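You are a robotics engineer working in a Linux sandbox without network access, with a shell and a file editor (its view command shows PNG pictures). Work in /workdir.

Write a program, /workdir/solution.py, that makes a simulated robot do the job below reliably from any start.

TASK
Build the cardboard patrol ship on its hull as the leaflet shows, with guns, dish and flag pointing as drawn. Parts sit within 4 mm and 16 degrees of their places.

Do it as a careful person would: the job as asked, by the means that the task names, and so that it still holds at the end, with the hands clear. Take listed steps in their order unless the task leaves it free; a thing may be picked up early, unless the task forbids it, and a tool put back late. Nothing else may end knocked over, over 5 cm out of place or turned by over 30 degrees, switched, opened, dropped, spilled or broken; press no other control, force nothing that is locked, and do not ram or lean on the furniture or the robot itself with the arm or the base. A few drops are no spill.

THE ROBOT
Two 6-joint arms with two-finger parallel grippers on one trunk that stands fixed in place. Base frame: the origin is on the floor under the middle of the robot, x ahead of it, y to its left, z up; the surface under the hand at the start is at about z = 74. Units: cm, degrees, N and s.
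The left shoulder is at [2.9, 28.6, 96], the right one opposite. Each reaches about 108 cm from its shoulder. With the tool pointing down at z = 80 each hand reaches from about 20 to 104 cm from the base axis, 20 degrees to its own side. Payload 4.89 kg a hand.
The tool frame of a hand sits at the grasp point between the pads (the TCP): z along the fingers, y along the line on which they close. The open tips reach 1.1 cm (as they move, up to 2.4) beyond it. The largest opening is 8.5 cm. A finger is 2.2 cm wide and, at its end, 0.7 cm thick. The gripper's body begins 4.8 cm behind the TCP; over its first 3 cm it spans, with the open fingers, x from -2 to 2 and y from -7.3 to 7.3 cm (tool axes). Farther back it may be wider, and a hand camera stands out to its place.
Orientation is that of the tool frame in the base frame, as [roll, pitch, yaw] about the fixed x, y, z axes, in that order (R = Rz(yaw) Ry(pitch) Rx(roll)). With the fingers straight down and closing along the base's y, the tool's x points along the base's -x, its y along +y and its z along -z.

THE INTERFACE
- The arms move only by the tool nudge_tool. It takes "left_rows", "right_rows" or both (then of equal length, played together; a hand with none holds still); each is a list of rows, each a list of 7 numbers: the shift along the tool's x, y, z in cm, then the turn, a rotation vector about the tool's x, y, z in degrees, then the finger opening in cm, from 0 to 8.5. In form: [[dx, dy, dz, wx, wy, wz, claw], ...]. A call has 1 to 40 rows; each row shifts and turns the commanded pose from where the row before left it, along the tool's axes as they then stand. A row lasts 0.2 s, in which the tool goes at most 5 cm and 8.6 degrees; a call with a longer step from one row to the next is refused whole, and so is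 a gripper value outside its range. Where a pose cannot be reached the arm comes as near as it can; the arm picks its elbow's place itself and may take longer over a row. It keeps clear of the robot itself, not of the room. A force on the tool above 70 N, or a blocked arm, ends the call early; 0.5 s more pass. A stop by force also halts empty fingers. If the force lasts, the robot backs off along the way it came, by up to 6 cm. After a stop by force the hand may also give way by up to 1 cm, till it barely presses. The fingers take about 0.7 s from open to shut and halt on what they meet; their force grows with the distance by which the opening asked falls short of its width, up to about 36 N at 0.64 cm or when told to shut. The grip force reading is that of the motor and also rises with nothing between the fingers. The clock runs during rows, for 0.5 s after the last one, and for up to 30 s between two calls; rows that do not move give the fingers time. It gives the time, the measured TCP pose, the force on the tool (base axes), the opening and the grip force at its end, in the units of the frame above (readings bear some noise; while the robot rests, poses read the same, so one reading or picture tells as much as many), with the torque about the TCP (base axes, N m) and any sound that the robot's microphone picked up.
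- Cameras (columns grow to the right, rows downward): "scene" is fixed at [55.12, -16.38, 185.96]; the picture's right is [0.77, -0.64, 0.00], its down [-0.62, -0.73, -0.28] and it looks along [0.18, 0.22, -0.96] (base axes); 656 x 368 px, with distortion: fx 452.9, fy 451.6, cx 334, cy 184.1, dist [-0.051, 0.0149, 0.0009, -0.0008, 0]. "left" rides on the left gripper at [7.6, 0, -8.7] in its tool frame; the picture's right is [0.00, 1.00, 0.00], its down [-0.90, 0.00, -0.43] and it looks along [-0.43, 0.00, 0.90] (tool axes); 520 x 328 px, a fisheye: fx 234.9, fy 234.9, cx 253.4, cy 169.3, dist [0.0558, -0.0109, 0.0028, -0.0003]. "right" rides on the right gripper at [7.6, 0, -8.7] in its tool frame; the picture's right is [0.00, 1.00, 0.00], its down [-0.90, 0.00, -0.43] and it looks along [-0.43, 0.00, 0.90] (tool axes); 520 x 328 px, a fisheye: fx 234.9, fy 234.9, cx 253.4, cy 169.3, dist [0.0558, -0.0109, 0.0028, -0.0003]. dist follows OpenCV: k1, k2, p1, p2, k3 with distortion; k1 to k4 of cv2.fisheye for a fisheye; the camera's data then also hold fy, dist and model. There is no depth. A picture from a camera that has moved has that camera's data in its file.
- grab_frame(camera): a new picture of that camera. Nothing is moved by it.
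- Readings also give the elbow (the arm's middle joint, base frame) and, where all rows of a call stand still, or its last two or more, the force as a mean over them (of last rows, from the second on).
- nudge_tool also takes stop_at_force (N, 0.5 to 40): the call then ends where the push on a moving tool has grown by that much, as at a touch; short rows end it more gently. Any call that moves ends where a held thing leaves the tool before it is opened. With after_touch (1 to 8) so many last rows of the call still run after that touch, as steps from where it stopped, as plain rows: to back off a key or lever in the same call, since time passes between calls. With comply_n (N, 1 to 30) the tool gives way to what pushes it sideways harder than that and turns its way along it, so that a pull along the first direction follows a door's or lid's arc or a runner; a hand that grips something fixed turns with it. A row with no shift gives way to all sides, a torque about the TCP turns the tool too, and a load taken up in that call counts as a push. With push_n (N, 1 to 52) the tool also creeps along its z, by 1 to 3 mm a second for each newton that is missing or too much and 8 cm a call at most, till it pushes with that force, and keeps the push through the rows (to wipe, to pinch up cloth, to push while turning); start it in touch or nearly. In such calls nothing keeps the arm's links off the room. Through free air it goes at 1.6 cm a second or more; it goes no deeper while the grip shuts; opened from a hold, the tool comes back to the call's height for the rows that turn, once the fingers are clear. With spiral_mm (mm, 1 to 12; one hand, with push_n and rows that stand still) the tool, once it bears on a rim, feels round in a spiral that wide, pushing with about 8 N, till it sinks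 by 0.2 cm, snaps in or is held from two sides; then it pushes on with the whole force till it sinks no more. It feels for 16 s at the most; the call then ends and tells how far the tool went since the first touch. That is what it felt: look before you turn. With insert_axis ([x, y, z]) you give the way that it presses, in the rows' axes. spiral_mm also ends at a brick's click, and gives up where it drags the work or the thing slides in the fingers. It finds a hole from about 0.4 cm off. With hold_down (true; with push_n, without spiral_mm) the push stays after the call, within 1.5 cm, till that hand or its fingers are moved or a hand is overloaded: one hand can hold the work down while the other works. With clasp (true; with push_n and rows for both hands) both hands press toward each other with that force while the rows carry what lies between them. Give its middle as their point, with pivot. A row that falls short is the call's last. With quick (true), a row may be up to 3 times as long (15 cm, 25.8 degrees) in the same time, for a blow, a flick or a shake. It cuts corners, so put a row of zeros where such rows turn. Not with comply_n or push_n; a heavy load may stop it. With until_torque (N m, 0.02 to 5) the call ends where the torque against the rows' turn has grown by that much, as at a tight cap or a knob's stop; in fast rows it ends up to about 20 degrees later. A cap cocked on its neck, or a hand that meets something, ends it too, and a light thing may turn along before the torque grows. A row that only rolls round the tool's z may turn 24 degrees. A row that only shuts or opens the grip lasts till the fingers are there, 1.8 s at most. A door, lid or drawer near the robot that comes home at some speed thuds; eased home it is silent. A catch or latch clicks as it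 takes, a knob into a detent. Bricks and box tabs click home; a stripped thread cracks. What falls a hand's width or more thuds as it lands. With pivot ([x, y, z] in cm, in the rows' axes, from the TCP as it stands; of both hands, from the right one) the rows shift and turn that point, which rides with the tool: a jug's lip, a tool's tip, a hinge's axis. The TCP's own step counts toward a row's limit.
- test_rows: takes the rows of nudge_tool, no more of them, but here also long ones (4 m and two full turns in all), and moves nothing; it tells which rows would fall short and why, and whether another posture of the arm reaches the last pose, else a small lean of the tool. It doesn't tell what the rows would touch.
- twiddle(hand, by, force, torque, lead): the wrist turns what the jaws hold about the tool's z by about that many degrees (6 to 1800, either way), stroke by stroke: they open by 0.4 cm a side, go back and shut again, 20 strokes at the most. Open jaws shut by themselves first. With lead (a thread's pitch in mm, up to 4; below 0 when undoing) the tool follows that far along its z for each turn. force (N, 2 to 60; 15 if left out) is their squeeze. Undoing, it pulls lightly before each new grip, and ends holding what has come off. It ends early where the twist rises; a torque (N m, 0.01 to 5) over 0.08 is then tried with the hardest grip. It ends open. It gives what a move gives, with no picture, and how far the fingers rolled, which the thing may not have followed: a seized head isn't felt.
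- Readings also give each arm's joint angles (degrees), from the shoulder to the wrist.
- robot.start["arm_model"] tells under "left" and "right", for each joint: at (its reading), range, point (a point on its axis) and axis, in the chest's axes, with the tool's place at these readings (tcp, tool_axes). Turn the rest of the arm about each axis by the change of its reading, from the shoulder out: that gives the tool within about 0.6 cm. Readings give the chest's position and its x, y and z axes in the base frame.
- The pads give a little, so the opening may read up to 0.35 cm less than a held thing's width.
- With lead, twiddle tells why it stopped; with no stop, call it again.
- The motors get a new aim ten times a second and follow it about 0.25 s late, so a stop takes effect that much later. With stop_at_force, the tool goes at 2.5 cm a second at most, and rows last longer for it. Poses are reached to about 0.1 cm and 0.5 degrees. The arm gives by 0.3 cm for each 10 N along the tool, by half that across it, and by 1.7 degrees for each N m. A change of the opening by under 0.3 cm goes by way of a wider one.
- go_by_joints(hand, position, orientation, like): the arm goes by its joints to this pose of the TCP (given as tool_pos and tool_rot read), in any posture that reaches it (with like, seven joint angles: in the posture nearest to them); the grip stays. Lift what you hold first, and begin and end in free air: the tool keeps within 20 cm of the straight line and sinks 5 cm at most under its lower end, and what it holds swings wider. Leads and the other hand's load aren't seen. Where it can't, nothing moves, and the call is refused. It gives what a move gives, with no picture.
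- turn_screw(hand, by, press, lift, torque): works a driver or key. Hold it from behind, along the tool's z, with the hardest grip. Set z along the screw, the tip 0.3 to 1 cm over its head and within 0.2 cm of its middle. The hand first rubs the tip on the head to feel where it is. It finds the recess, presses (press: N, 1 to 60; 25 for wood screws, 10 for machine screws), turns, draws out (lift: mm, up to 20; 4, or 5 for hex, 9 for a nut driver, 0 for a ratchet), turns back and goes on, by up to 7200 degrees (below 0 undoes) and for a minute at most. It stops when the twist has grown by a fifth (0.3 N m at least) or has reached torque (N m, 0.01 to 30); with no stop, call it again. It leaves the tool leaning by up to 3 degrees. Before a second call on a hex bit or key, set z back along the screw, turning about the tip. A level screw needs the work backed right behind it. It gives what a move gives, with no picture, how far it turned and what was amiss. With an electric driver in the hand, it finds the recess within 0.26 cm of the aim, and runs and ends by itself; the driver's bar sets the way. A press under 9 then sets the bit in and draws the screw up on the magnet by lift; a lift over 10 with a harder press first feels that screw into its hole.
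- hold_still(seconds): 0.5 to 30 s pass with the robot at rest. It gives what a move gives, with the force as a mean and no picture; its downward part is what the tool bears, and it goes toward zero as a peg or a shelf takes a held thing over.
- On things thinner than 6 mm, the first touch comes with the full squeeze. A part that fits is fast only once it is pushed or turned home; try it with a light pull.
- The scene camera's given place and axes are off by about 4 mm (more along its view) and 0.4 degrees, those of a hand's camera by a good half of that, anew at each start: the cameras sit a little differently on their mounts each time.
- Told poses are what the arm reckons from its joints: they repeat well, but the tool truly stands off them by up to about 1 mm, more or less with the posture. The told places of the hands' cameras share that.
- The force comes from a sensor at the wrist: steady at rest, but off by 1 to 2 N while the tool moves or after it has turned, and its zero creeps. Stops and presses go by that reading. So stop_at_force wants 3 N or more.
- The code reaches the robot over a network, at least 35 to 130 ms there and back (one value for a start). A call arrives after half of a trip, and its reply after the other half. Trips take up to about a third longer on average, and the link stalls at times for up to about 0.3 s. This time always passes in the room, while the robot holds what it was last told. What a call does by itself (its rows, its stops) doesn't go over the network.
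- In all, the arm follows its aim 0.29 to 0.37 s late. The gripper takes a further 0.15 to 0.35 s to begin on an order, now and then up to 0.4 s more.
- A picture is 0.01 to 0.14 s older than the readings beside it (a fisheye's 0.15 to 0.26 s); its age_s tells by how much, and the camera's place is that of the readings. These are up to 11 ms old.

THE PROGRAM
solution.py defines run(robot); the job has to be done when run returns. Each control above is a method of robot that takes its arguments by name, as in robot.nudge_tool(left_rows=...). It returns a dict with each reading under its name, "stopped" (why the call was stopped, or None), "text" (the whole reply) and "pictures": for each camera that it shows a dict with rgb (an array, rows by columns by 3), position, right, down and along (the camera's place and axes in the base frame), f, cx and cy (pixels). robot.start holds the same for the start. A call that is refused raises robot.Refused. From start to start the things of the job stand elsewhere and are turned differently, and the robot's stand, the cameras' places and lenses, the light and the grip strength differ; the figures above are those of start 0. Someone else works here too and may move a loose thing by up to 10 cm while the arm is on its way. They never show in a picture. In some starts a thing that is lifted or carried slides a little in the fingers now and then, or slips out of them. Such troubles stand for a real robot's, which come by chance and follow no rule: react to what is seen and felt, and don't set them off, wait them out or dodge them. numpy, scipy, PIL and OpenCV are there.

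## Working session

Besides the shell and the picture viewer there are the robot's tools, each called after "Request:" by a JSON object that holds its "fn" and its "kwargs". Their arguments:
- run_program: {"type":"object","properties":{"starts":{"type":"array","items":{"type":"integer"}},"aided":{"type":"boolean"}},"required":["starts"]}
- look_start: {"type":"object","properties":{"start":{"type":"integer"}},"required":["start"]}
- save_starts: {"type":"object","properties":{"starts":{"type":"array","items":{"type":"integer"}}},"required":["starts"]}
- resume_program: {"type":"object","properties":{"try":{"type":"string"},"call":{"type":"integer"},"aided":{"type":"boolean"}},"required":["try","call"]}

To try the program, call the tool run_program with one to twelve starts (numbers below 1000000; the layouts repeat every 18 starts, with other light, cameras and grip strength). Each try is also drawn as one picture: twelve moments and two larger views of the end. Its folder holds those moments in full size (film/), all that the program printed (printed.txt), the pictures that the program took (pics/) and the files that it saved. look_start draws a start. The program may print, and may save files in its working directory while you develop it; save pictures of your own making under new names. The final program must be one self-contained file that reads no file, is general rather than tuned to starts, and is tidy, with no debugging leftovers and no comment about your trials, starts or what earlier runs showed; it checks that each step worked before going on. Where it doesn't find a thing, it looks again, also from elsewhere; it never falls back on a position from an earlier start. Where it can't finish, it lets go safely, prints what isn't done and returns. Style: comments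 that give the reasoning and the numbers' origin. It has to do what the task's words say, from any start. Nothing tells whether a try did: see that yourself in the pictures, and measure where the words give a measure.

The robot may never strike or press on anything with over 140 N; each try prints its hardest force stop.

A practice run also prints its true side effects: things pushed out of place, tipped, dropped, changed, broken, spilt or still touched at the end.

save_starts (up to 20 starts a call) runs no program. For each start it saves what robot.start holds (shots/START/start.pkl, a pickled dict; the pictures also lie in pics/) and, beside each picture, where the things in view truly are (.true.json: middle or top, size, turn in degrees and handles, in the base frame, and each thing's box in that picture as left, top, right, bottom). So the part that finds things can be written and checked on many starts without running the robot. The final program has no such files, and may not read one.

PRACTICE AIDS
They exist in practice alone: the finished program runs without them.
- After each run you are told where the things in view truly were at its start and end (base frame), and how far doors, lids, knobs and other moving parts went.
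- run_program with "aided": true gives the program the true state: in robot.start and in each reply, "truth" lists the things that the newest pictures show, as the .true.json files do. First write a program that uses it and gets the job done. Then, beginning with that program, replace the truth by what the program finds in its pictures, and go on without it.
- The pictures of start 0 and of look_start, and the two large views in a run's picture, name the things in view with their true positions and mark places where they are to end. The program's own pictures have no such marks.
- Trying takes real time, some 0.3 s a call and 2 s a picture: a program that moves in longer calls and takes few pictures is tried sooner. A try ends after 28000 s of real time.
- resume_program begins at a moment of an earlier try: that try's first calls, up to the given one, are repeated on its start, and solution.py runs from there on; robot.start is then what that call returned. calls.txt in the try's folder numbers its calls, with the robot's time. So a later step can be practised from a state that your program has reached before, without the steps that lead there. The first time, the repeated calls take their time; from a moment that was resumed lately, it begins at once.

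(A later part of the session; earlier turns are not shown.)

```bash
cd /workdir && cat src/d_fit.py src/e0_mat.py src/e1_find.py src/e2_cloud.py
```

```text
# ---------------------------------------------------------------------------
# Fitting shapes to the edges in pictures
# ---------------------------------------------------------------------------

# How far a fit may move a thing: x, y, z in cm, then the turns about them in degrees.
ON_TABLE = (1.0, 1.0, 0.1, 0.3, 0.3, 15.0)
ANYHOW = (1.0, 1.0, 1.0, 15.0, 15.0, 15.0)

# log(r / g) and log(b / g) of the paints, in a picture balanced on the mat.
MAT_TINT = np.array([-0.24, 0.15])
TINTS = {"white": (-0.01, -0.01), "grey": (-0.06, 0.04), "green": (-1.25, -0.28),
         "yellow": (0.2, -1.25), "card": (0.16, -0.3), "deck": (0.15, -0.3),
         "blue": (-0.19, 0.06), "red": (0.95, -0.1)}


class Edges:
    """The visible edge points of a thing in a view."""

    def __init__(self, thing, view, others, most=300):
        self.view = view
        eye = apply(inverse(thing.T), view.eye)
        pixel = np.linalg.norm(eye - thing.shape.middle) / view.focal[0]
        points, along = thing.shape.outline(eye, max(1.5 * pixel, 8 * thing.shape.radius / most))
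        seen = view.sees(apply(thing.T, points), [o for o in others if o is not thing])
        self.points, self.along = points[seen], along[seen]
        self.share = seen.mean() if len(seen) else 0.0

    def measure(self, T, width):
        """Look across each edge, about width pixels far, for the likeliest colour step.

        Gives the points, how each edge moves in the picture with its point (px/cm),
        the step's offset in pixels, and a weight from 0 to 1.
        """
        points = apply(T, self.points)
        pixels, *moved = self.view.project(points + 1e-3 * np.eye(4, 3, -1)[:, None])
        motion = np.stack(moved - pixels, 2) / 1e-3
        tangent = unit(np.einsum("nij,nj->ni", motion, self.along @ T[:3, :3].T))
        normal = tangent[:, ::-1] * [-1, 1]
        reach = math.ceil(4.5 * width)
        line = pixels[:, None] + 0.5 * np.arange(-reach - 1, reach + 2)[:, None] * normal[:, None]
        a, b = (self.view.sample(line + side * tangent[:, None]) for side in (-0.8, 0.8))
        colour = (a + b) / 2
        step = ((colour[:, 2:] - colour[:, :-2]) ** 2).sum(2)
        askew = ((a - b)[:, 1:-1] ** 2).sum(2) / 1.6 ** 2
        offsets = 0.5 * np.arange(-reach, reach + 1)
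        # Grain and soft shadows make steps of up to about 5 grey levels a pixel.
        weight = step / (step + 3 * askew + 25) * np.exp(-0.5 * (offsets / width) ** 2)
        peak = (step[:, 1:-1] >= step[:, 2:]) & (step[:, 1:-1] > step[:, :-2])
        weight = weight[:, 1:-1] * peak
        row, best = np.arange(len(points)), weight.argmax(1)
        before, at, after = (np.sqrt(step[row, best + k]) for k in range(3))
        fine = np.clip(0.25 * (before - after) / (before - 2 * at + after - 1e-6), -0.5, 0.5)
        return (points, np.einsum("ni,nij->nj", normal, motion),
                offsets[best + 1] + fine, weight[row, best])


def fit(sightings, others=(), leeway=ON_TABLE, widths=(3, 2, 1.2, 0.9), axes=np.eye(3),
        calibrate=()):
    """Move things so that their edges meet the pictures' (Gauss-Newton).

    sightings pairs each thing with its views; leeway holds along axes. The camera
    mounts of the hands in calibrate are corrected in the same fit.
    """
    spread = np.r_[leeway[:3], np.radians(leeway[3:])]
    mount_spread = np.r_[[0.15] * 3, np.radians([0.3] * 3)]
    stiffness = np.r_[np.tile(spread, len(sightings)), np.tile(mount_spread, len(calibrate))] ** -2
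    moved = np.concatenate([np.zeros(6 * len(sightings))] + [h.mount_error for h in calibrate])
    for width in widths:
        edges = [[Edges(thing, view, others) for view in views] for thing, views in sightings]
        for _ in range(2):
            matrix, pull = np.diag(stiffness), -stiffness * moved
            for k, (thing, _) in enumerate(sightings):
                for e in edges[k]:
                    if not len(e.points):
                        continue
                    points, motion, offset, weight = e.measure(thing.T, width)
                    columns = [motion @ axes, np.cross(points - thing.middle, motion) @ axes]
                    index = np.arange(6) + 6 * k
                    if e.view.hand in calibrate:
                        camera = e.view.camera
                        columns += [-motion @ camera[:3, :3],
                                    -np.cross(points - camera[:3, 3], motion) @ camera[:3, :3]]
                        slot = len(sightings) + calibrate.index(e.view.hand)
                        index = np.r_[index, np.arange(6) + 6 * slot]
                    rows = np.hstack(columns)
                    matrix[np.ix_(index, index)] += rows.T @ (rows * weight[:, None])
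                    pull[index] += rows.T @ (weight * offset)
            change = np.linalg.solve(matrix, pull)
            moved += change
            for (thing, _), step in zip(sightings, change.reshape(-1, 6)):
                about = pose(thing.middle)
                about[:3, :3] = axes
                thing.T = about @ twist(step) @ inverse(about) @ thing.T
            for hand, error in zip(calibrate, moved.reshape(-1, 6)[len(sightings):]):
                hand.mount_error = error.copy()


def edge_weights(thing, views, others):
    edges = [Edges(thing, view, others) for view in views]
    return np.concatenate([[]] + [e.measure(thing.T, 0.9)[3] for e in edges if len(e.points)])


def support(thing, views, others=()):
    """How much of the thing's outline the pictures show where it should be, 0 to 1. Some
    edges are always too faint: a thing that is there gets over 0.5, a bare place under 0.3."""
    weights = edge_weights(thing, views, others)
    return weights.sum() / (len(weights) + 3)


def refit(thing, views, others, leeway=ON_TABLE, spread=0.3):
    """Fit from nine starts, since a single fit can catch on an edge beside the right one."""
    others = [other for other in others if other is not thing]
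    tries = [thing.at(shifted(thing.T, [x, y, 0]))
             for x, y in itertools.product((0, -spread, spread), repeat=2)]
    for attempt in tries:
        fit([(attempt, views)], others, leeway, (3, 1.6, 1))
    thing.T = max(tries, key=lambda attempt: support(attempt, views, others)).T


def tint(colours):
    logs = np.log(np.maximum(colours, 0) + 6)
    return logs[..., [0, 2]] - logs[..., 1:2]


def paints_seen(thing, views, others=()):
    """The median tint that the pictures show for each paint of the thing."""
    paints, tints = [np.zeros(0, str)], [np.zeros((0, 2))]
    others = [other for other in others if other is not thing]
    for view in views:
        eye, corners = view.eye, view.project(thing.corners)
        pixels = np.stack(np.meshgrid(*np.linspace(corners.min(0), corners.max(0), 24).T), -1)
        pixels = pixels.reshape(-1, 2)
        rays = view.rays(pixels)
        dist, face = thing.cast(eye, rays)
        hit = np.flatnonzero(face >= 0)
        # Within a pixel of its border, a paint is blurred with what lies beside it.
        for aside in ((1, 0), (-1, 0), (0, 1), (0, -1)):
            beside = thing.cast(eye, view.rays(pixels[hit] + aside))[1]
            hit = hit[(beside >= 0) & (thing.shape.paint[beside] == thing.shape.paint[face[hit]])]
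        hit = hit[view.sees(eye + rays[hit] * dist[hit, None], others)]
        if len(hit):
            paints.append(thing.shape.paint[face[hit]])
            tints.append(tint(view.sample(pixels[hit])) - view.hand.cast)
    paints, tints = np.concatenate(paints), np.vstack(tints)
    return {p: np.median(tints[paints == p], 0) for p in TINTS if (paints == p).sum() > 5}


def best_views(point, views, others, count):
    """The nearest views that have a free sight of the point."""
    around = np.asarray(point) + [[0, 0, 0], [1, 1, 0], [1, -1, 0], [-1, 1, 0], [-1, -1, 0]]
    chosen = []
    for view in sorted(views, key=lambda v: np.linalg.norm(v.told[:3, 3] - point)):
        if len(chosen) < count and view.sees(around, others).sum() >= 3:
            chosen.append(view)
    return chosen


def likeness(thing, views, others=()):
    """The support, less what the colours speak against it."""
    penalty = 0.0
    for paint, seen in paints_seen(thing, views, others).items():
        # Shade and blur shift a tint by up to 0.2, and bleach a strong one by 40 %.
        allowed = 0.2 + 0.4 * np.linalg.norm(TINTS[paint])
        penalty = max(penalty, np.linalg.norm(seen - TINTS[paint]) - allowed)
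    return support(thing, views, others) - penalty


def evidence(thing, views, others=()):
    """For choosing among poses of one part: the more edges one explains, the better."""
    return (likeness(thing, views, others) - 0.35) * len(edge_weights(thing, views, others))


def plane_grid(x0, x1, y0, y1, z, cell):
    x, y = np.meshgrid(np.arange(x0, x1, cell), np.arange(y0, y1, cell), indexing="ij")
    return np.stack([x, y, np.full_like(x, z)], -1)


def square(point, half):
    return point[0] - half, point[0] + half, point[1] - half, point[1] + half


def find_mat(views, table):
    """The pose of the blue 35 x 70 cm cutting mat, or None."""
    cell = 0.5
    grid = plane_grid(10, 140, -80, 80, table, cell)
    votes, count = np.zeros((2,) + grid.shape[:2], np.float32)
    for view in views:
        seen = view.sees(grid.reshape(-1, 3), []).reshape(grid.shape[:2])
        colour = np.log(np.maximum(view.sample(view.project(grid)), 0) + 5)
        # Every camera has its own cast, so blue is judged against the warmest fifth of
        # the picture, the wood: log(b / r) is 0.7 higher on the mat, log(b / g) 0.36.
        cool = colour[..., 2:] - colour[..., :2]
        cool -= np.percentile(cool[seen], 20, axis=0)
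        votes += seen & (cool[..., 0] > 0.5) & (cool[..., 1] > 0.24)
        count += seen
    blue = (2 * votes - count) / (count + 0.5)
    best, found = 0.7, None
    around = plane_grid(-44, 44.1, -44, 44.1, 0, cell)
    for yaw in np.arange(-20, 20.1, 1.0):
        local = np.abs(apply(pose(yaw=-yaw), around))
        out = np.maximum(local[..., 0] - 17.5, local[..., 1] - 35)
        within, rim = out < 0, (out > 0) & (out < 2.5)
        score = cv2.filter2D(blue, -1, (within / within.sum() - rim / rim.sum()).astype(np.float32),
                             borderType=cv2.BORDER_CONSTANT)
        if score.max() > best:
            best, found = score.max(), pose(grid.reshape(-1, 3)[score.argmax()], yaw)
    print("mat", best)  #DEV
    return found


class EdgeVolume:
    """Where in space the pictures agree that a level edge runs, and in which direction.

    Each picture is laid on level planes one over the other. A real edge falls on the
    same cells in all pictures only in the plane of its own height, so the mat's lines,
    the grain of the wood and shadows drop out. Directions are kept as (cos, sin) of
    twice their angle, so that mere texture averages to nothing.
    """

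    def __init__(self, views, area, table, cell):
        self.area, self.table, self.cell, self.layers = area, table, cell, {}
        self.size = plane_grid(*area, 0, cell).shape[:2]
        self.maps = [self.flatten(view) for view in views]
        # Edges on which all agree in the table's own plane are taken out of each picture.
        flat = cv2.merge(self.layer(0))
        for _, corner, image in self.maps:
            shift = (np.array(area[::2]) - corner) / cell
            common = cv2.warpAffine(flat, np.array([[1, 0, shift[1]], [0, 1, shift[0]]]),
                                    image.shape[1::-1])
            strength = cv2.dilate(np.linalg.norm(common, axis=2), np.ones((3, 3)))
            agreed = strength * np.maximum((unit(common) * unit(image[..., :2])).sum(2), 0)
            image[..., :2] *= np.clip((0.55 - agreed) / 0.2, 0, 1)[..., None]
        self.layers = {}

    def flatten(self, view):
        eye = view.eye
        height = eye[2] - self.table
        coarse = 4 * self.cell
        half = coarse * round(1.15 * height / coarse)
        grid = plane_grid(-half, half - 0.01, -half, half - 0.01, -height, coarse) + eye
        count = 4 * len(grid)
        pixels = cv2.resize(view.project(grid).astype(np.float32), (count, count))
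        seen = view.sees(grid.reshape(-1, 3), []).reshape(grid.shape[:2]).astype(np.float32)
        seen = cv2.erode(seen, np.ones((3, 3)), borderValue=0)
        seen *= (25 / np.linalg.norm(grid - eye, axis=2)) ** 2.5
        weight = cv2.resize(seen, (count, count))
        image = view.sample(pixels)
        dx, dy = (cv2.Sobel(image, cv2.CV_32F, *order, scale=0.125) for order in ((0, 1), (1, 0)))
        xx, yy, xy = (np.einsum("ijk,ijk->ij", a, b) for a, b in ((dx, dx), (dy, dy), (dx, dy)))
        scale = weight / (cv2.dilate(xx + yy, np.ones((3, 3))) + 20)
        corner = grid[0, 0, :2] - 1.5 * self.cell
        return eye, corner, cv2.merge([(xx - yy) * scale, 2 * xy * scale, weight])

    def layer(self, level):
        if level not in self.layers:
            total = np.zeros(self.size + (3,), np.float32)
            for eye, corner, image in self.maps:
                scale = 1 - level * self.cell / (eye[2] - self.table)
                shift = (eye[:2] + (corner - eye[:2]) * scale - self.area[::2]) / self.cell
                total += cv2.warpAffine(image, np.array([[scale, 0, shift[1]], [0, scale, shift[0]]]),
                                        self.size[::-1])
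            self.layers[level] = [total[..., k] / (total[..., 2] + 0.15) for k in (0, 1)]
        return self.layers[level]

    def search(self, name, rest, count, known):
        """The likeliest poses of a shape that lies as rest does, away from known things."""
        shape = SHAPES[name]
        period = PERIOD[name] if tilt_of(rest) < 1 else 360
        rest = shifted(rest, -apply(rest, shape.middle) * [1, 1, 0])
        points, along = shape.outline(apply(inverse(rest), [0, 0, 300]), shape.radius / 16)
        points, along = apply(rest, points), along @ rest[:3, :3].T
        level = np.abs(along[:, 2]) < 0.6
        points, angle = points[level], 2 * np.arctan2(along[level, 1], along[level, 0])
        # Edges that run across the others count more, or any long line would score well.
        weight = 1 / (np.maximum(np.cos(angle[:, None] - angle), 0).mean(1) + 0.05)
        weight /= weight.sum()
        order = np.random.default_rng(0).choice(len(points), len(points), False, weight)
        points, angle, weight = points[order], angle[order], weight[order]
        layers = [self.layer(level) for level in np.rint(points[:, 2] / self.cell).astype(int)]
        radius = np.linalg.norm(points[:, :2], axis=1).max()
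        pad = int(radius / self.cell) + 2
        rows, columns = self.size[0] - 2 * pad, self.size[1] - 2 * pad
        blank = np.zeros((rows, columns), np.float32)
        for thing in known:
            corners = (apply(thing.T, thing.shape.corners)[:, :2] - self.area[::2]) / self.cell - pad
            cv2.fillConvexPoly(blank, cv2.convexHull(corners[:, ::-1].astype(np.int32)), -1.0)
        turns = math.ceil(math.radians(period) * radius / (1.3 * self.cell))
        found = []
        for yaw in np.arange(turns) * period / turns:
            cells = np.rint(apply(pose(yaw=yaw), points)[:, :2] / self.cell).astype(int) + pad
            terms = [(layer[k][i:i + rows, j:j + columns], -float(w * wave(a)))
                     for layer, (i, j), a, w in zip(layers, cells, angle + math.radians(2 * yaw), weight)
                     for k, wave in enumerate((math.cos, math.sin))]
            # 25 of the points are tried everywhere, the others at the best places only.
            score = blank.copy()
            for window, factor in terms[:50]:
                cv2.scaleAdd(window, factor, score, score)
            i, j = np.nonzero(score > np.quantile(score[::3, ::3], 0.99))
            score = score[i, j] + sum(w[i, j] * f for w, f in terms[50:])
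            best = np.argsort(-score)[:40 * count]
            found.append(np.c_[score[best], i[best], j[best], np.full(len(best), yaw)])
        found, things = np.vstack(found), []
        while len(things) < count and len(found):
            score, i, j, yaw = found[found[:, 0].argmax()]
            x, y = (np.array([i, j]) + pad) * self.cell + self.area[::2]
            things.append(Thing(name, shape, pose([x, y, self.table], yaw) @ rest))
            things[-1].vs = (len(things), score)  #DEV
            away = np.hypot(found[:, 1] - i, found[:, 2] - j) * self.cell > 0.5 + radius / 4
            found = found[away | (np.abs(wrap(found[:, 3] - yaw, period)) > 50)]
        return things


class EdgeCloud:
    """Points on the edges of things that are not known yet, with the edges' directions.

    It serves to find a part that may lie anyhow, as after a fall onto the ship. Along the
    ray of an edge pixel, the edge is where the other pictures show it too.
    """

    def __init__(self, views, area, bench, reach):
        """Only points within reach (cm) of the table or of a known thing are kept."""
        self.views, self.area, self.reach = views, area, reach
        self.table, self.known = bench.table, bench.things()
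        self.maps = [self.new_edges(view) for view in views]
        traced = [(np.zeros((0, 3)), np.zeros((0, 3)))]
        for view, edges in zip(views, self.maps):
            clear = np.argwhere((edges[0] ** 2).sum(2) > 0.6)
            # A thousand pixels at a time keep the arrays small.
            traced += [self.trace(view, edges, *clear[k:k + 1000].T) for k in range(0, len(clear), 1000)]
        points, along = map(np.vstack, zip(*traced))
        off = np.min([points[:, 2] - self.table] + [thing.distance(points) for thing in self.known], 0)
        keep = (off > 0.3) & (off < reach)
        keep &= np.min([leaflet.distance(points) for leaflet in bench.leaflets()], 0) > 0.3
        points, along = points[keep], along[keep]
        _, first, count = np.unique(np.rint(points / 0.2), axis=0, return_index=True, return_counts=True)
        self.points, self.along = points[first[count > 1]], along[first[count > 1]]

    def new_edges(self, view):
        """For each pixel on an edge that is no known thing's: the normal of the plane through
        eye and edge (longer where the edge is clear), the colours on both sides, and the
        distance to what is known to lie behind."""
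        dx, dy = (cv2.Sobel(view.rgb, cv2.CV_32F, *order, scale=0.125) for order in ((1, 0), (0, 1)))
        xx, yy, xy = (np.einsum("ijk,ijk->ij", a, b) for a, b in ((dx, dx), (dy, dy), (dx, dy)))
        clear = (xx + yy) / (cv2.dilate(xx + yy, np.ones((3, 3))) + 12)
        i, j = np.nonzero(clear > 0.25)
        angle = 0.5 * np.arctan2(2 * xy, xx - yy)
        sides = np.dstack(np.indices(angle.shape)[::-1]) + np.multiply.outer(
            [-1.6, 1.6], np.dstack([np.cos(angle), np.sin(angle)]))
        rays = view.rays(sides[:, i, j].reshape(-1, 2))
        depth, face = (self.table - view.eye[2]) / np.minimum(rays[:, 2], -0.01), np.full(len(rays), -1)
        for thing in self.known:
            hit, hit_face = thing.cast(view.eye, rays)
            depth, face = np.minimum(depth, hit), np.where(hit < depth, hit_face, face)
        rays, depth, face = rays.reshape(2, -1, 3), depth.reshape(2, -1), face.reshape(2, -1)
        length = np.sqrt(clear[i, j]) * (face[0] == face[1]) * view.sees(view.eye + 30 * rays[0], [])
        normals, behind = np.zeros_like(view.rgb), np.zeros_like(clear)
        normals[i, j], behind[i, j] = unit(rays[1] - rays[0]) * length[:, None], depth.mean(0)
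        colours = [np.dstack([tint(colour) - view.hand.cast, 0.3 * np.log(np.abs(colour).mean(2) + 20)])
                   for colour in map(view.sample, sides)]
        return normals, np.array(colours), behind

    def trace(self, view, edges, i, j):
        """Places and directions for the edge pixels in rows i and columns j of a view."""
        normals, colours, behind = edges
        rays, eye = view.rays(np.c_[j, i]), view.eye
        depth = behind[i, j, None] * np.exp(-0.006 * np.arange(-2, 185))
        points = eye + depth[..., None] * rays[:, None]
        within = ((points[..., :2] > self.area[::2]) & (points[..., :2] < self.area[1::2])).all(2)
        # Away from the ship, nothing lies high up.
        within &= (points[..., 2] < self.table + self.reach) | (np.abs(apply(inverse(self.known[0].T), points)[..., 1]) < 8)
        within &= rays[:, 2:] < -0.5
        across, (rows, steps) = unit(np.cross(normals[i, j], rays)), np.nonzero(within)
        total, aa, ab, bb = np.zeros((4,) + within.shape)
        for other, (other_normals, other_colours, _) in zip(self.views, self.maps):
            if other is not view:
                pixels = np.rint(other.project(points[within])).astype(int)
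                u, v = pixels.T * other.inside(pixels)
                met = np.flatnonzero(other_normals[v, u, 0])
                row, normal, colour = rows[met], other_normals[v[met], u[met]], other_colours[:, v[met], u[met]]
                # One side of an edge is the thing itself, and looks alike from everywhere.
                flipped = (normal * normals[i[row], j[row]]).sum(1, keepdims=True) < 0
                unlike = ((np.where(flipped, colour[::-1], colour) - colours[:, i[row], j[row]]) ** 2).sum(2)
                normal /= np.sqrt(1 + (unlike.min(0)[:, None] / 0.15 ** 2) ** 2)
                a, b = ((normal * way[row]).sum(1) for way in (across, rays))
                for sums, term in zip((total, aa, ab, bb), ((normal ** 2).sum(1), a * a, a * b, b * b)):
                    sums[row, steps[met]] += term
        # One direction lies in all planes of a real edge; planes that miss it count against it.
        score = total - 8 * ((aa + bb) / 2 - np.hypot((aa - bb) / 2, ab))
        score[:, :5] *= 1.5         # in doubt, it is a mark on the known surface
        best = np.arange(len(rays)), score.argmax(1)
        angle = 0.5 * np.arctan2(-2 * ab[best], bb[best] - aa[best])[:, None]
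        keep = (best[1] >= 5) & (score[best] > 0.7 + 0.12 * len(self.views))
        return points[best][keep], (np.cos(angle) * across + np.sin(angle) * rays)[keep]

    def search(self, name, count):
        """Turned every way in steps of 15 degrees, the shape's edges vote for its place."""
        shape, found, chance = SHAPES[name], [], np.random.default_rng(0)
        cell = 0.25 + 0.14 * shape.radius
        for k, z in enumerate(np.linspace(1, -1, 180)):
            # A spiral by the golden angle spreads the directions evenly over the sphere.
            up = np.array([math.sqrt(1 - z * z) * f(2.4 * k) for f in (math.cos, math.sin)] + [z])
            points, along = shape.outline(shape.middle + 25 * up, shape.radius / 7)
            tipped = tipping(up) @ pose(-shape.middle)
            for yaw in range(0, 360, 15):
                T = pose(yaw=yaw) @ tipped
                mine, theirs = np.nonzero(np.abs(along @ T[:3, :3].T @ self.along.T) > 0.94)
                if len(mine):
                    places = self.points[theirs] - apply(T, points)[mine]
                    cells = np.floor(places / cell + chance.random(3)).astype(int) @ [1 << 20, 1 << 10, 1]
                    chosen, votes = np.unique(np.unique(cells * 1024 + mine) // 1024, return_counts=True)
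                    place = places[cells == chosen[votes.argmax()]].mean(0)
                    found.append((votes.max() / (len(points) + 10), shifted(T, place)))
        things = []
        for _, T in sorted(found, key=lambda pair: -pair[0])[:10 * count]:
            offsets = (apart(T, thing.T) for thing in things)
            if len(things) < count and all(shift > 2 * cell or turn > 25 for shift, turn in offsets):
                things.append(Thing(name, shape, T))
                things[-1].vs = (len(things), _)  #DEV
        return things
```

```bash
cd /workdir && cat src/f_arm.py src/g_bench.py
```

```text
# ---------------------------------------------------------------------------
# The arms
# ---------------------------------------------------------------------------

FINGERS_DOWN = np.diag([-1.0, 1.0, -1.0, 1.0])
WIDE = 8.5
SQUEEZE = 0.9       # asked this much under a part's width, the grip is at its full force


def tool_pose(xyz, yaw=0.0, lean=(0.0, 0.0)):
    """Fingers down, turned by yaw, then leant by a level rotation vector (degrees)."""
    return twist([*xyz, *np.radians(lean), 0.0]) @ pose(yaw=yaw) @ FINGERS_DOWN


def yaw_and_lean(T):
    """The inverse of tool_pose."""
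    axis = np.cross([0, 0, -1], T[:3, 2])
    lean = unit(axis)[:2] * math.degrees(math.atan2(np.linalg.norm(axis), -T[2, 2]))
    return yaw_of(inverse(twist([0, 0, 0, *np.radians(lean), 0])) @ T @ FINGERS_DOWN), lean


class Hand:
    """One arm's readings, the error of its camera's mount, and its reach."""

    def __init__(self, name, start):
        self.name, self.side = name, 1 if name == "left" else -1
        self.mount_error, self.cast = np.zeros(6), np.zeros(2)
        self.read(start)
        self.aim, self.asked = self.tool, min(self.opening, WIDE)
        self.load = None        # the part in the fingers, posed in the tool frame
        if name in start.get("pictures", ()):  #DEV
            self.mount = inverse(self.tool) @ camera_pose(start["pictures"][name])  #DEV
        #FINAL self.mount = inverse(self.tool) @ camera_pose(start["pictures"][name])
        model = start["arm_model"][name]
        point = np.array(model["point"], float) + start["chest position"]
        tcp = np.array(model["tcp"], float) + start["chest position"]
        hinge, along = np.array(model["axis"][1]), np.array(model["tool_axes"][2])
        self.base = point[0]
        self.length = (tcp - point[5]) @ along
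        wrist = tcp - along * self.length
        self.offset = (wrist - self.base) @ hinge
        self.links = [np.linalg.norm(np.cross(b - a, hinge)) for a, b in
                      ((point[1], point[3]), (point[3], point[4]), (point[4], wrist))]

    def read(self, reply):
        roll, pitch, yaw = reply[self.name + "_tool_rot"]
        self.tool = pose(reply[self.name + "_tool_pos"], yaw, pitch, roll)
        self.opening = reply[self.name + "_gripper_width"]
        self.force = np.array(reply.get(self.name + "_mean force",
                                        reply[self.name + "_contact_force"]), float)
        self.moment = 100 * np.array(reply[self.name + "_moment"], float)      # N cm

    @property
    def is_empty(self):
        """Empty fingers come within 0.05 cm of what they are asked; a barrel is 0.28 cm thick."""
        return self.opening < self.asked + 0.15

    def posture(self, T):
        """The heading of the arm's plane, the elbow's bend (0: stretched or too far), the
        last joint's angle, and the two joints at the forearm's end."""
        wrist = T[:3, 3] - T[:3, 2] * self.length - self.base
        aside = max(-1.0, min(1.0, self.offset / math.hypot(*wrist[:2])))
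        heading = math.atan2(wrist[1], wrist[0]) - math.asin(aside)
        hinge = np.array([-math.sin(heading), math.cos(heading), 0])
        upper, fore, short = self.links
        link = unit(np.cross(T[:3, 2], hinge))
        joint = wrist - link * short
        end = joint - hinge * self.offset
        bend = (end @ end - upper ** 2 - fore ** 2) / (2 * upper * fore)
        return (math.degrees(heading), math.degrees(math.acos(max(-1.0, min(1.0, bend)))),
                math.degrees(math.atan2(-link @ T[:3, 1], -link @ T[:3, 0])), self.base + [joint, end])

    def reaches(self, T, least_bend=14.0):
        """Well within the ranges of the elbow (2 to 164) and of the last joint (175)."""
        _, bend, roll, _ = self.posture(T)
        return least_bend < bend < 152 and abs(roll) < 165

    def drawn_in(self, T):
        """The pose, drawn toward the arm's foot if it lies beyond the stretched arm."""
        while self.posture(T)[1] < 12:
            T = shifted(T, 0.5 * unit((self.base - T[:3, 3]) * [1, 1, 0]))
        return T

    def leant_in(self, T):
        """The pose or, beyond easy reach, a nearer one that leans outward by up to 15 degrees."""
        out = unit((T[:3, 3] - self.base) * [1, 1, 0])
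        for back in itertools.count():
            lean = np.cross(out, [0, 0, 1])[:2] * min(15, 2 * back)
            P = tool_pose(T[:3, 3] - out * back, yaw_and_lean(T)[0], lean)
            if self.posture(P)[1] > 25:
                return P

    def path(self, start, goal, step, count=1):
        """Poses along a straight line, turning the way round that the last joint allows."""
        ends = []
        for T in (start, goal):
            yaw, lean = yaw_and_lean(T)
            heading, _, roll, _ = self.posture(T)
            ends.append(np.r_[T[:3, 3], heading + roll + wrap(yaw - heading - roll), lean])
        change = ends[1] - ends[0]
        turn = abs(change[3]) + np.linalg.norm(change[4:])
        count = max(count, math.ceil(np.linalg.norm(change[:3]) / step), math.ceil(turn / 8.4))
        states = ends[0] + np.outer(np.arange(1, count + 1) / count, change)
        return [tool_pose(s[:3], s[3], s[4:]) for s in states]

    def rows(self, poses):
        rows, last = [], self.aim
        for T in poses:
            step = untwist(inverse(last) @ T)
            rows.append([float(v) for v in (*step[:3], *np.degrees(step[3:]), self.asked)])
            last = T
        return rows


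# ---------------------------------------------------------------------------
# What stands on the table, and ways through it
# ---------------------------------------------------------------------------

# For keeping clear: the hull narrows to 0.72 of its beam, and rests on two cross walls.
HULL_BULK = Shape([
    ([(x, y * share, z) for x, y in DECK_OUTLINE for side in (-1, 1)
      for share, z in ((side, DECK), (side, 5.6), (0.72 * side, 2.8))], "deck", False),
    *[box(x - 0.4, x + 0.4, -3.2, 3.2, 1.3, 3.2, "card") for x in (-11.5, 11.5)],
    *SHAPES["hull"].solids[2:]])

# In the mat's frame: the A3 leaflet stands on the far edge and leans back by 30 degrees
# to the wall. The leaflets of the next places begin some 14 cm beside the mat.
ROOM = [Shape([(ring(16.5, 33, 21.3, 0, y) + ring(29.5, 33, 21.3, 26, y), "white", False)])
        for y in (-71, 0, 71)]
WALL = 33.0


class Bench:
    def __init__(self):
        self.table = 74.0       # as the task gives it
        self.mat = self.ship = None
        self.loose = []
        self.mounted = {}       # by their number in the leaflet, posed in the hull's frame
        self.failed = []        # takes that came to nothing in the present step
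        self.stray = False      # whether a lost part may be lying on the ship

    def on_ship(self):
        return [part.at(self.ship.T @ part.T) for part in self.mounted.values()]

    def rebuild_ship(self):
        """The hull and all that sits on it are followed in the pictures as one shape."""
        self.ship.shape = Shape(SHAPES["hull"].solids + [
            (apply(part.T, points), paint, rounded)
            for part in self.mounted.values() for points, paint, rounded in part.shape.solids])

    def named(self, name):
        return [part for part in self.loose if part.name == name]

    def things(self):
        return [self.ship, *self.loose]

    def leaflets(self):
        return [Thing("leaflet", shape, self.mat) for shape in ROOM if self.mat is not None]

    def obstacles(self, but=None):
        found = self.leaflets()
        if self.ship:
            found += [thing.at(shifted(thing.T, [0, 0, z])) for z in ((0, 2.5, 5) if self.stray else (0,))
                      for thing in (Thing("hull", HULL_BULK, self.ship.T), *self.on_ship())]
        return found + [part for part in self.loose if part is not but]

    def clearance(self, hand, T, opening, obstacles, enough, load=None):
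        """How far the hand at T, its load and the forearm's end keep off everything."""
        body = Thing("hand", hand_bulk(round(opening, 1)), T)
        joints, radius = hand.posture(T)[3], 6.0
        upper = body.corners[body.shape.corners[:, 2] < -1]
        enough = min(enough, joints[:, 2].min() - radius - self.table, upper[:, 2].min() - self.table)
        if self.mat is not None:
            far = apply(inverse(self.mat), np.vstack([upper, joints + [radius, 0, 0]]))[:, 0].max()
            enough = min(enough, WALL - far)
        if joints[:, 2].min() < self.table + 30:
            enough = min([enough] + [o.distance(joints).min() - radius for o in obstacles
                                     if o.corners[:, 2].max() + radius + enough > joints[:, 2].min()])
        enough = body.gap(obstacles, enough)
        return load.at(T @ load.T).gap(obstacles, enough) if load else enough

    def raised(self, hand, T, openings, margin):
        """T, or the first pose above it where the hand has that much room."""
        obstacles = self.obstacles()
        for _ in range(20):
            if all(self.clearance(hand, T, opening, obstacles, margin, hand.load) >= margin
                   for opening in openings):
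                break
            T = hand.drawn_in(shifted(T, [0, 0, 1.5]))
        return T

    def oddness(self, part):
        """By how many cm the part would float or be sunk in something, beyond a fit's errors."""
        others = [Thing("hull", SHAPES["hull"], self.ship.T), *self.on_ship(), *self.loose]
        rim = apply(part.T, part.shape.rim)
        over = rim[:, 2].min() - self.table
        near = [other for other in others if other.distance([part.middle])[0] < part.shape.radius + 1]
        sunk = -min([over] + [other.distance(rim).min() for other in near])
        return max(0.0, sunk - 0.25, part.gap(near, over) - 0.3)

    def route(self, hand, goal):
        """Up, across and down, no higher than is needed to clear everything by 1.5 cm."""
        start, obstacles = hand.aim, self.obstacles()
        hanging = hand_bulk(round(hand.opening, 1)).corners
        hanging = np.vstack([hanging, hand.load.corners]) if hand.load else hanging
        hang = max(-(hanging @ T[2, :3]).min() for T in (start, goal))
        # The tallest loose part is 6.2 cm, and any of them may have been moved.
        lowest = max(start[2, 3], goal[2, 3], self.table + 7.5 + hang)
        for height in lowest + np.arange(0, 36, 2.0):
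            a, b = (hand.drawn_in(shifted(T, [0, 0, height - T[2, 3]])) for T in (start, goal))
            if all(self.clearance(hand, T, opening, obstacles, 1.5, hand.load) >= 1.5
                   for opening in {round(hand.opening, 1), round(max(hand.opening, hand.asked), 1)}
                   for T in [a, *hand.path(a, b, 2.5)]):
                break
        # The tool rests for a row at each corner, or it would cut it.
        legs = [(start, a, 3.0), (a, b, 4.8), (b, goal, 3.0)]
        return [T for p, q, step in legs if max(apart(p, q)) > 0.01
                for T in hand.path(p, q, step) + [q]] or [goal]


# ---------------------------------------------------------------------------
# Choosing a grip
# ---------------------------------------------------------------------------

# T is the tool's pose in the part's frame as the fingers begin to shut, held the same once
# they have turned the part into line. After a rough grip, that is only a guess.
Grip = namedtuple("Grip", "cost T held width rough")
# The hand comes from standoff (a shift from the grip's place), with that opening.
Take = namedtuple("Take", "cost hand grip opening standoff")
Plan = namedtuple("Plan", "cost take goal opening")

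UP = np.array([0, 0, 1.0])
RAKE = 0.8          # an opening that no part fits into


def upward(T):
    """Which way is up, in the frame of a part that lies at T."""
    return tuple(UP if tilt_of(T) < 3 else T[2, :3].round(2))


def pad_places(pinch, ups, floors, most_lean):
    """Yields (cost, tool pose) for ways to lay the pads on a pair of faces, with the tips
    above two planes: what the part lies on now, and where it goes."""
    axis, width, face = pinch
    middle = face.mean(0)
    # Heights are good to 0.1 cm: the tips keep 0.2 cm up, and more beside a tall part.
    lowest = floors + np.clip(0.16 * ((face @ ups.T).max(0) - floors), 0.2, 0.5)
    lowest += np.abs(ups @ axis) * (width / 2 + 1.2)
    for lean in range(-most_lean, most_lean + 1, 10):
        z = apply(twist([0, 0, 0, *axis * math.radians(lean)]), -ups[0])
        x = np.cross(axis, z)
        leans = np.degrees(np.arccos(np.clip(-ups @ z, -1, 1)))
        if leans.max() > most_lean + 3:
            continue
        u, v = (face - middle) @ x, (face - middle) @ z
        for aside, back in itertools.product(0.37 * np.arange(-6, 7), (0, 0.5, 1.2, 3, 6)):
            room = ups @ (middle + aside * x) - PAD * np.abs(ups @ x) - lowest
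            depth = min((room / (-ups @ z)).min(), v.max() + 0.3) - back
            covered = (np.abs(u - aside) < PAD) & (v < depth) & (v > depth - 3.7)
            area = 0.2 ** 2 * covered.sum()
            if area >= 0.5:
                T = pose(middle + aside * x + (depth - tip_reach(width)) * z)
                T[:3, :3] = np.c_[x, axis, z]
                off = math.hypot(u[covered].mean(), v[covered].mean()) + 0.3 * abs(aside) + min(back, 1.2)
                yield 1 / min(area, 2.5) + 0.8 * off + ((leans / 25) ** 2).sum() + 0.03 * width, T


@functools.cache
def grips(name, up, up_after, rim=0.0, most_lean=60):
    """The ways to pinch a part, best first. Where it goes, a rim that high may stand round it.

    A hand that leans one way to take a part and the other way to set it down turns it over
    by up to 100 degrees; the camera would meet the table beyond that.
    """
    shape, centre, found = SHAPES[name], centre_of(name), []
    part = Thing(name, shape, np.eye(4))
    for pinch in PINCHES[name]:
        # The fingers shut level. A part that lies canted between them rights itself.
        cant = pinch.axis @ up
        if abs(cant) > 0.62 or abs(pinch.axis @ up_after) > 0.2:
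            continue
        ups = unit([up - cant * pinch.axis, up_after])
        canted = twist([*centre, *unit(np.cross(ups[0], up)) * math.asin(abs(cant))]) @ pose(-centre)
        floors = np.array([centre @ ups[0] + ((shape.corners - centre) @ up).min(),
                           (shape.corners @ ups[1]).min() + rim])
        width = pinch.width + abs(cant) * np.ptp(pinch.face @ ups[0])
        body = hand_bulk(round(pinch.width + 0.5, 1))
        upper = body.corners[body.corners[:, 2] < -1]
        for cost, T in pad_places(pinch, ups, floors, most_lean):
            if Thing("hand", body, T).gap([part], 0.2) > 0.17:
                found += [Grip(cost + 4 * abs(cant), canted @ P, P, width, abs(cant) > 0.15)
                          for P in (T, T @ pose(yaw=180))
                          if ((apply(P, upper) @ ups.T).min(0) - floors).min() > 0.4]
    if not found and rim == 0:
        # Leaning pads overhang the smallest parts, which then have to sink the last 0.4 cm.
        return grips(name, up, up_after, -0.5, most_lean)
    return sorted(found, key=lambda grip: grip.cost)


def rough_grips(part):
    """Grips across the part whichever way, for where no pair of its faces can be reached.
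    The light part turns into line as the fingers shut, or hangs by its edges or its barrel."""
    centre, rim = apply(part.T, centre_of(part.name)), apply(part.T, part.shape.rim)
    found = []
    for yaw, pitch, roll, aside, back in np.random.default_rng(0).uniform(-1, 1, (20000, 5)):
        pitch, roll, aside = 65 * pitch, 25 * roll ** 3, (part.shape.radius + 0.5) * aside
        T = tool_pose(centre, 180 * yaw) @ pose(pitch=pitch, roll=roll) @ pose([aside, 0, 0])
        x, y, z = apply(inverse(T), rim).T
        room = centre[2] - rim[:, 2].min() - 0.2 - np.abs(T[2, :2]) @ [PAD, np.abs(y).max() + 1.2]
        depth = min(room / -T[2, 2], z.max()) - 1.5 * back ** 2
        outside = np.maximum(np.abs(x) - PAD, z - depth)
        held, beside = outside < -0.15, outside < 0.3
        if held.sum() < 4:
            continue
        # A part that widens toward the pads' rim is squeezed out; by one point, it dangles.
        width, length = np.ptp(y[beside]), math.hypot(np.ptp(x[held]), np.ptp(z[held]))
        if 0.25 < width < min(np.ptp(y[held]) + 0.1, WIDE - 0.8) and length > 0.8:
            cost = (math.hypot(pitch, roll) / 40) ** 2 + 0.5 * (abs(aside) + width - depth) + 3 * (width < 1)
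            P = inverse(part.T) @ T @ pose([0, y[beside].min() + width / 2, depth - tip_reach(0.7 * width)])
            found.append(Grip(cost, P, P, width, True))
    return found


def access(bench, hand, T, width, obstacles, spares, standoff=6 * UP):
    """(cost, opening) for coming to T with open fingers or leaving it, or None."""
    shifts = [share * standoff for share in (0, 0.25, 0.6, 1)] + [standoff + 3 * UP]
    # More than 32 cm over on the other side, an arm would crowd the other one.
    if T[1, 3] * hand.side < -32 or not all(hand.reaches(shifted(T, by)) for by in (0, standoff)):
        return None
    best = None
    for rank, spare in enumerate(spares):
        opening = min(width + spare, WIDE)
        gap = wanted = min(0.6, spares[0] / 2 - 0.1)
        for by in shifts:
            if gap > 0.15:
                gap = bench.clearance(hand, shifted(T, by), opening, obstacles, gap)
        cost = 4 * (wanted - gap) + 0.1 * rank
        if gap > 0.15 and (best is None or cost < best[0]):
            best = cost, opening
        if gap == wanted or gap < -0.4:
            break
    return best


def takes(bench, hands, part, choice):
    """Yields each grip's least cost and how a hand can take it (or None), best ones first."""
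    obstacles, options = bench.obstacles(but=part) + [part], []
    for hand, grip in itertools.product(hands, choice):
        failures = sum(old.hand is hand and apart(old.grip.T, grip.T)[1] < 15 for old in bench.failed)
        options.append((grip.cost + 0.5 * failures + max(0, -part.T[1, 3] * hand.side) / 40, hand, grip))
    for cost, hand, grip in sorted(options, key=lambda option: option[0]):
        T, standoff = part.T @ grip.T, 6 * UP
        way = access(bench, hand, T, grip.width, obstacles, (1.6, 1.0, 0.7))
        if not way and tilt_of(T) < 155:
            # A leaning hand can also reach in under the hull, along its fingers.
            standoff = -6 * T[:3, 2]
            way = access(bench, hand, T, grip.width, obstacles, (1.6, 1.0, 0.7), standoff)
        yield cost, way and Take(cost + way[0], hand, grip, way[1], standoff)


def best_takes(bench, hands, part, choice, count):
    found = itertools.islice((take for _, take in takes(bench, hands, part, choice) if take), count)
    return sorted(found, key=lambda take: take.cost)


def plan_leaving(bench, part, take, goal):
    hand, T = take.hand, goal @ take.grip.held
    leave = functools.partial(access, bench, hand, T, take.grip.width,
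                              bench.obstacles(but=part) + [part.at(goal)])
    way = leave([1.0, 0.6]) or leave([3.2])     # wide, to pass what sticks out over a finger
    if way:
        rolls = [hand.posture(P)[2] for P in (hand.aim, part.T @ take.grip.T, T)]
        effort = np.abs(np.diff(rolls)).sum() / 900 + max(0, -goal[1, 3] * hand.side) / 40
        return Plan(take.cost + way[0] + effort, take, goal, way[1])


def plan_mounting(bench, hands, part, seat):
    """The best way to bring the part straight to its seat, or None."""
    if tilt_of(part.T) > 3:
        return None
    best, rim = None, 0.5 if part.name == "tube bundle" else 0.0
    for bound, take in takes(bench, hands, part, grips(part.name, tuple(UP), tuple(UP), rim, 20)):
        if bound > (best.cost - 0.15 if best else 4.5 + 0.5 * len(bench.failed)):
            break
        for turn in range(0, 360, PERIOD[part.name]) if take else ():
            plan = plan_leaving(bench, part, take, seat @ pose(yaw=turn))
            if plan and (best is None or plan.cost < best.cost):
                best = plan
    return best


def free_spots(bench, hands, part):
    """Open places on or just before the mat that both hands reach with ease, near ones first."""
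    spots = apply(bench.mat, plane_grid(-26, 11, -30, 31, 0, 2.0).reshape(-1, 3))
    room = np.min([o.distance(spots + [0, 0, z]) for o in bench.obstacles(but=part) for z in (0.5, 3)], 0)
    far = np.max([np.linalg.norm((spots - hand.base)[:, :2], axis=1) for hand in hands], 0)
    room -= part.shape.radius
    cost = np.linalg.norm(spots - part.middle, axis=1) + 8 * np.maximum(5 - room, 0)
    cost += 3 * np.maximum(far - 86, 0) + 3 * np.maximum(np.abs(spots[:, 1]) - 22, 0)
    chosen = []
    for k in np.argsort(cost):
        if room[k] > 1 and len(chosen) < 8 and all(np.linalg.norm(spots[k] - s) > 7 for s in chosen):
            chosen.append(spots[k])
    return chosen


def plan_setting_down(bench, part, take, spots, rest, is_good=lambda goal: True):
    """A way to leave the taken part on the table, lying as rest does, where is_good says so."""
    for spot in spots:
        goals = [pose(spot, yaw) @ rest for yaw in range(0, 360, 30)]
        plans = filter(None, (plan_leaving(bench, part, take, goal) for goal in goals))
        for plan in sorted(plans, key=lambda plan: plan.cost)[:5]:
            if is_good(plan.goal):
                return plan


@functools.cache
def rests_away(name, moves):
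    """The steady rests that are just so many moves from the upright one."""
    if moves == 0:
        return rests(name, 8)[:1]
    nearer = [upward(rest) for fewer in range(moves) for rest in rests_away(name, fewer)]
    return [rest for rest in rests(name, 8) if upward(rest) not in nearer
            and any(grips(name, upward(rest), upward(then)) for then in rests_away(name, moves - 1))]


def plan_relay(bench, hands, part, seat):
    """A way to set the part down so that it can be taken better, or None."""
    def leads_on(goal):
        was, part.T = part.T, goal
        onward = plan_mounting(bench, hands, part, seat) if moves == 0 else any(
            best_takes(bench, hands, part, grips(part.name, upward(rest), upward(then))[:12], 1)
            for then in rests_away(part.name, moves - 1))
        part.T = was
        return bool(onward)

    spots = free_spots(bench, hands, part)
    for moves in range(4):
        for rest in sorted(rests_away(part.name, moves), key=lambda R: apply(R, centre_of(part.name))[2]):
            for take in best_takes(bench, hands, part, grips(part.name, upward(part.T), upward(rest)), 6):
                plan = plan_setting_down(bench, part, take, spots, rest, leads_on)
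                if plan:
                    return plan
    return plan_removal(bench, hands, part, spots)


def plan_removal(bench, hands, part, spots):
    """A way to bring the part to one of the spots much as it lies, or None."""
    rest = nearest_rest(part)
    for choice in (grips(part.name, upward(part.T), upward(rest)), rough_grips(part)):
        for take in best_takes(bench, hands, part, choice, 12):
            plan = plan_setting_down(bench, part, take, spots, rest)
            if plan:
                return plan


def plan_making_room(bench, hands, part):
    """A neighbour that hems the part in and a plan to take that away, else the part and None."""
    neighbours = [other for other in bench.loose if other is not part and part.gap([other], 8) < 8]
    for other in sorted(neighbours, key=lambda other: part.gap([other], 8)):
        spots = [spot for spot in free_spots(bench, hands, other) if part.distance([spot])[0] > 14]
        plan = plan_removal(bench, hands, other, spots)
        if plan:
            return other, plan
    return part, None


def plan_raking(bench, hands, part):
    """For a part too close by the ship to be gripped: a way to set the fingertips behind it,
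    or behind what sticks out of it, and sweep it toward the open. None if there is none."""
    obstacles, body, options = bench.obstacles(but=part), hand_bulk(RAKE), []
    centre, floor = apply(part.T, centre_of(part.name)), part.corners[:, 2].min()
    turns = yaw_of(bench.ship.T) + np.arange(0, 360, 30)
    for turn in turns:
        stroke, across = apply(pose(yaw=turn), [[5, 0, 0], [0, 0.7, 0]])
        room = [part.at(shifted(part.T, share * stroke + 0.2 * UP)).gap(obstacles, 3)
                for share in (0.1, 0.25, 0.5, 0.75, 1)]
        if min(room) > -0.15:
            options += [((lean / 40) ** 2 + abs(aside) - room[-1], stroke,
                         tool_pose(centre + aside * across, yaw) @ pose(pitch=lean))
                        for yaw, lean, aside in itertools.product(turns, range(-60, 61, 15), range(-4, 5))
                        if abs(aside) < 1.5 * part.shape.radius]
    for _, stroke, T in sorted(options, key=lambda option: option[0]):
        T = T @ pose([0, 0, -tip_reach(RAKE)])
        T = shifted(T, (floor + 0.25 - apply(T, body.corners)[:, 2].min()) * UP)
        line = [shifted(T, share * stroke) for share in np.arange(-1.2, 0.1, 0.1)]
        gaps = [Thing("hand", body, P).gap([part], 0.3) for P in line]
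        first = np.argmax(np.array(gaps) < 0.3)
        if first == 0 or min(gaps) > -0.3:
            continue
        T = line[first - 1]
        for hand, standoff in itertools.product(hands, (6 * UP, -6 * T[:3, 2])):
            if (access(bench, hand, T, 0, obstacles + [part], [RAKE], standoff)
                    and access(bench, hand, shifted(T, stroke), 0, obstacles, [RAKE])
                    and all(bench.clearance(hand, shifted(T, share * stroke), RAKE, obstacles, 0.15) >= 0.15
                            for share in np.arange(0.1, 1, 0.15))):
                return hand, T, standoff, stroke
```

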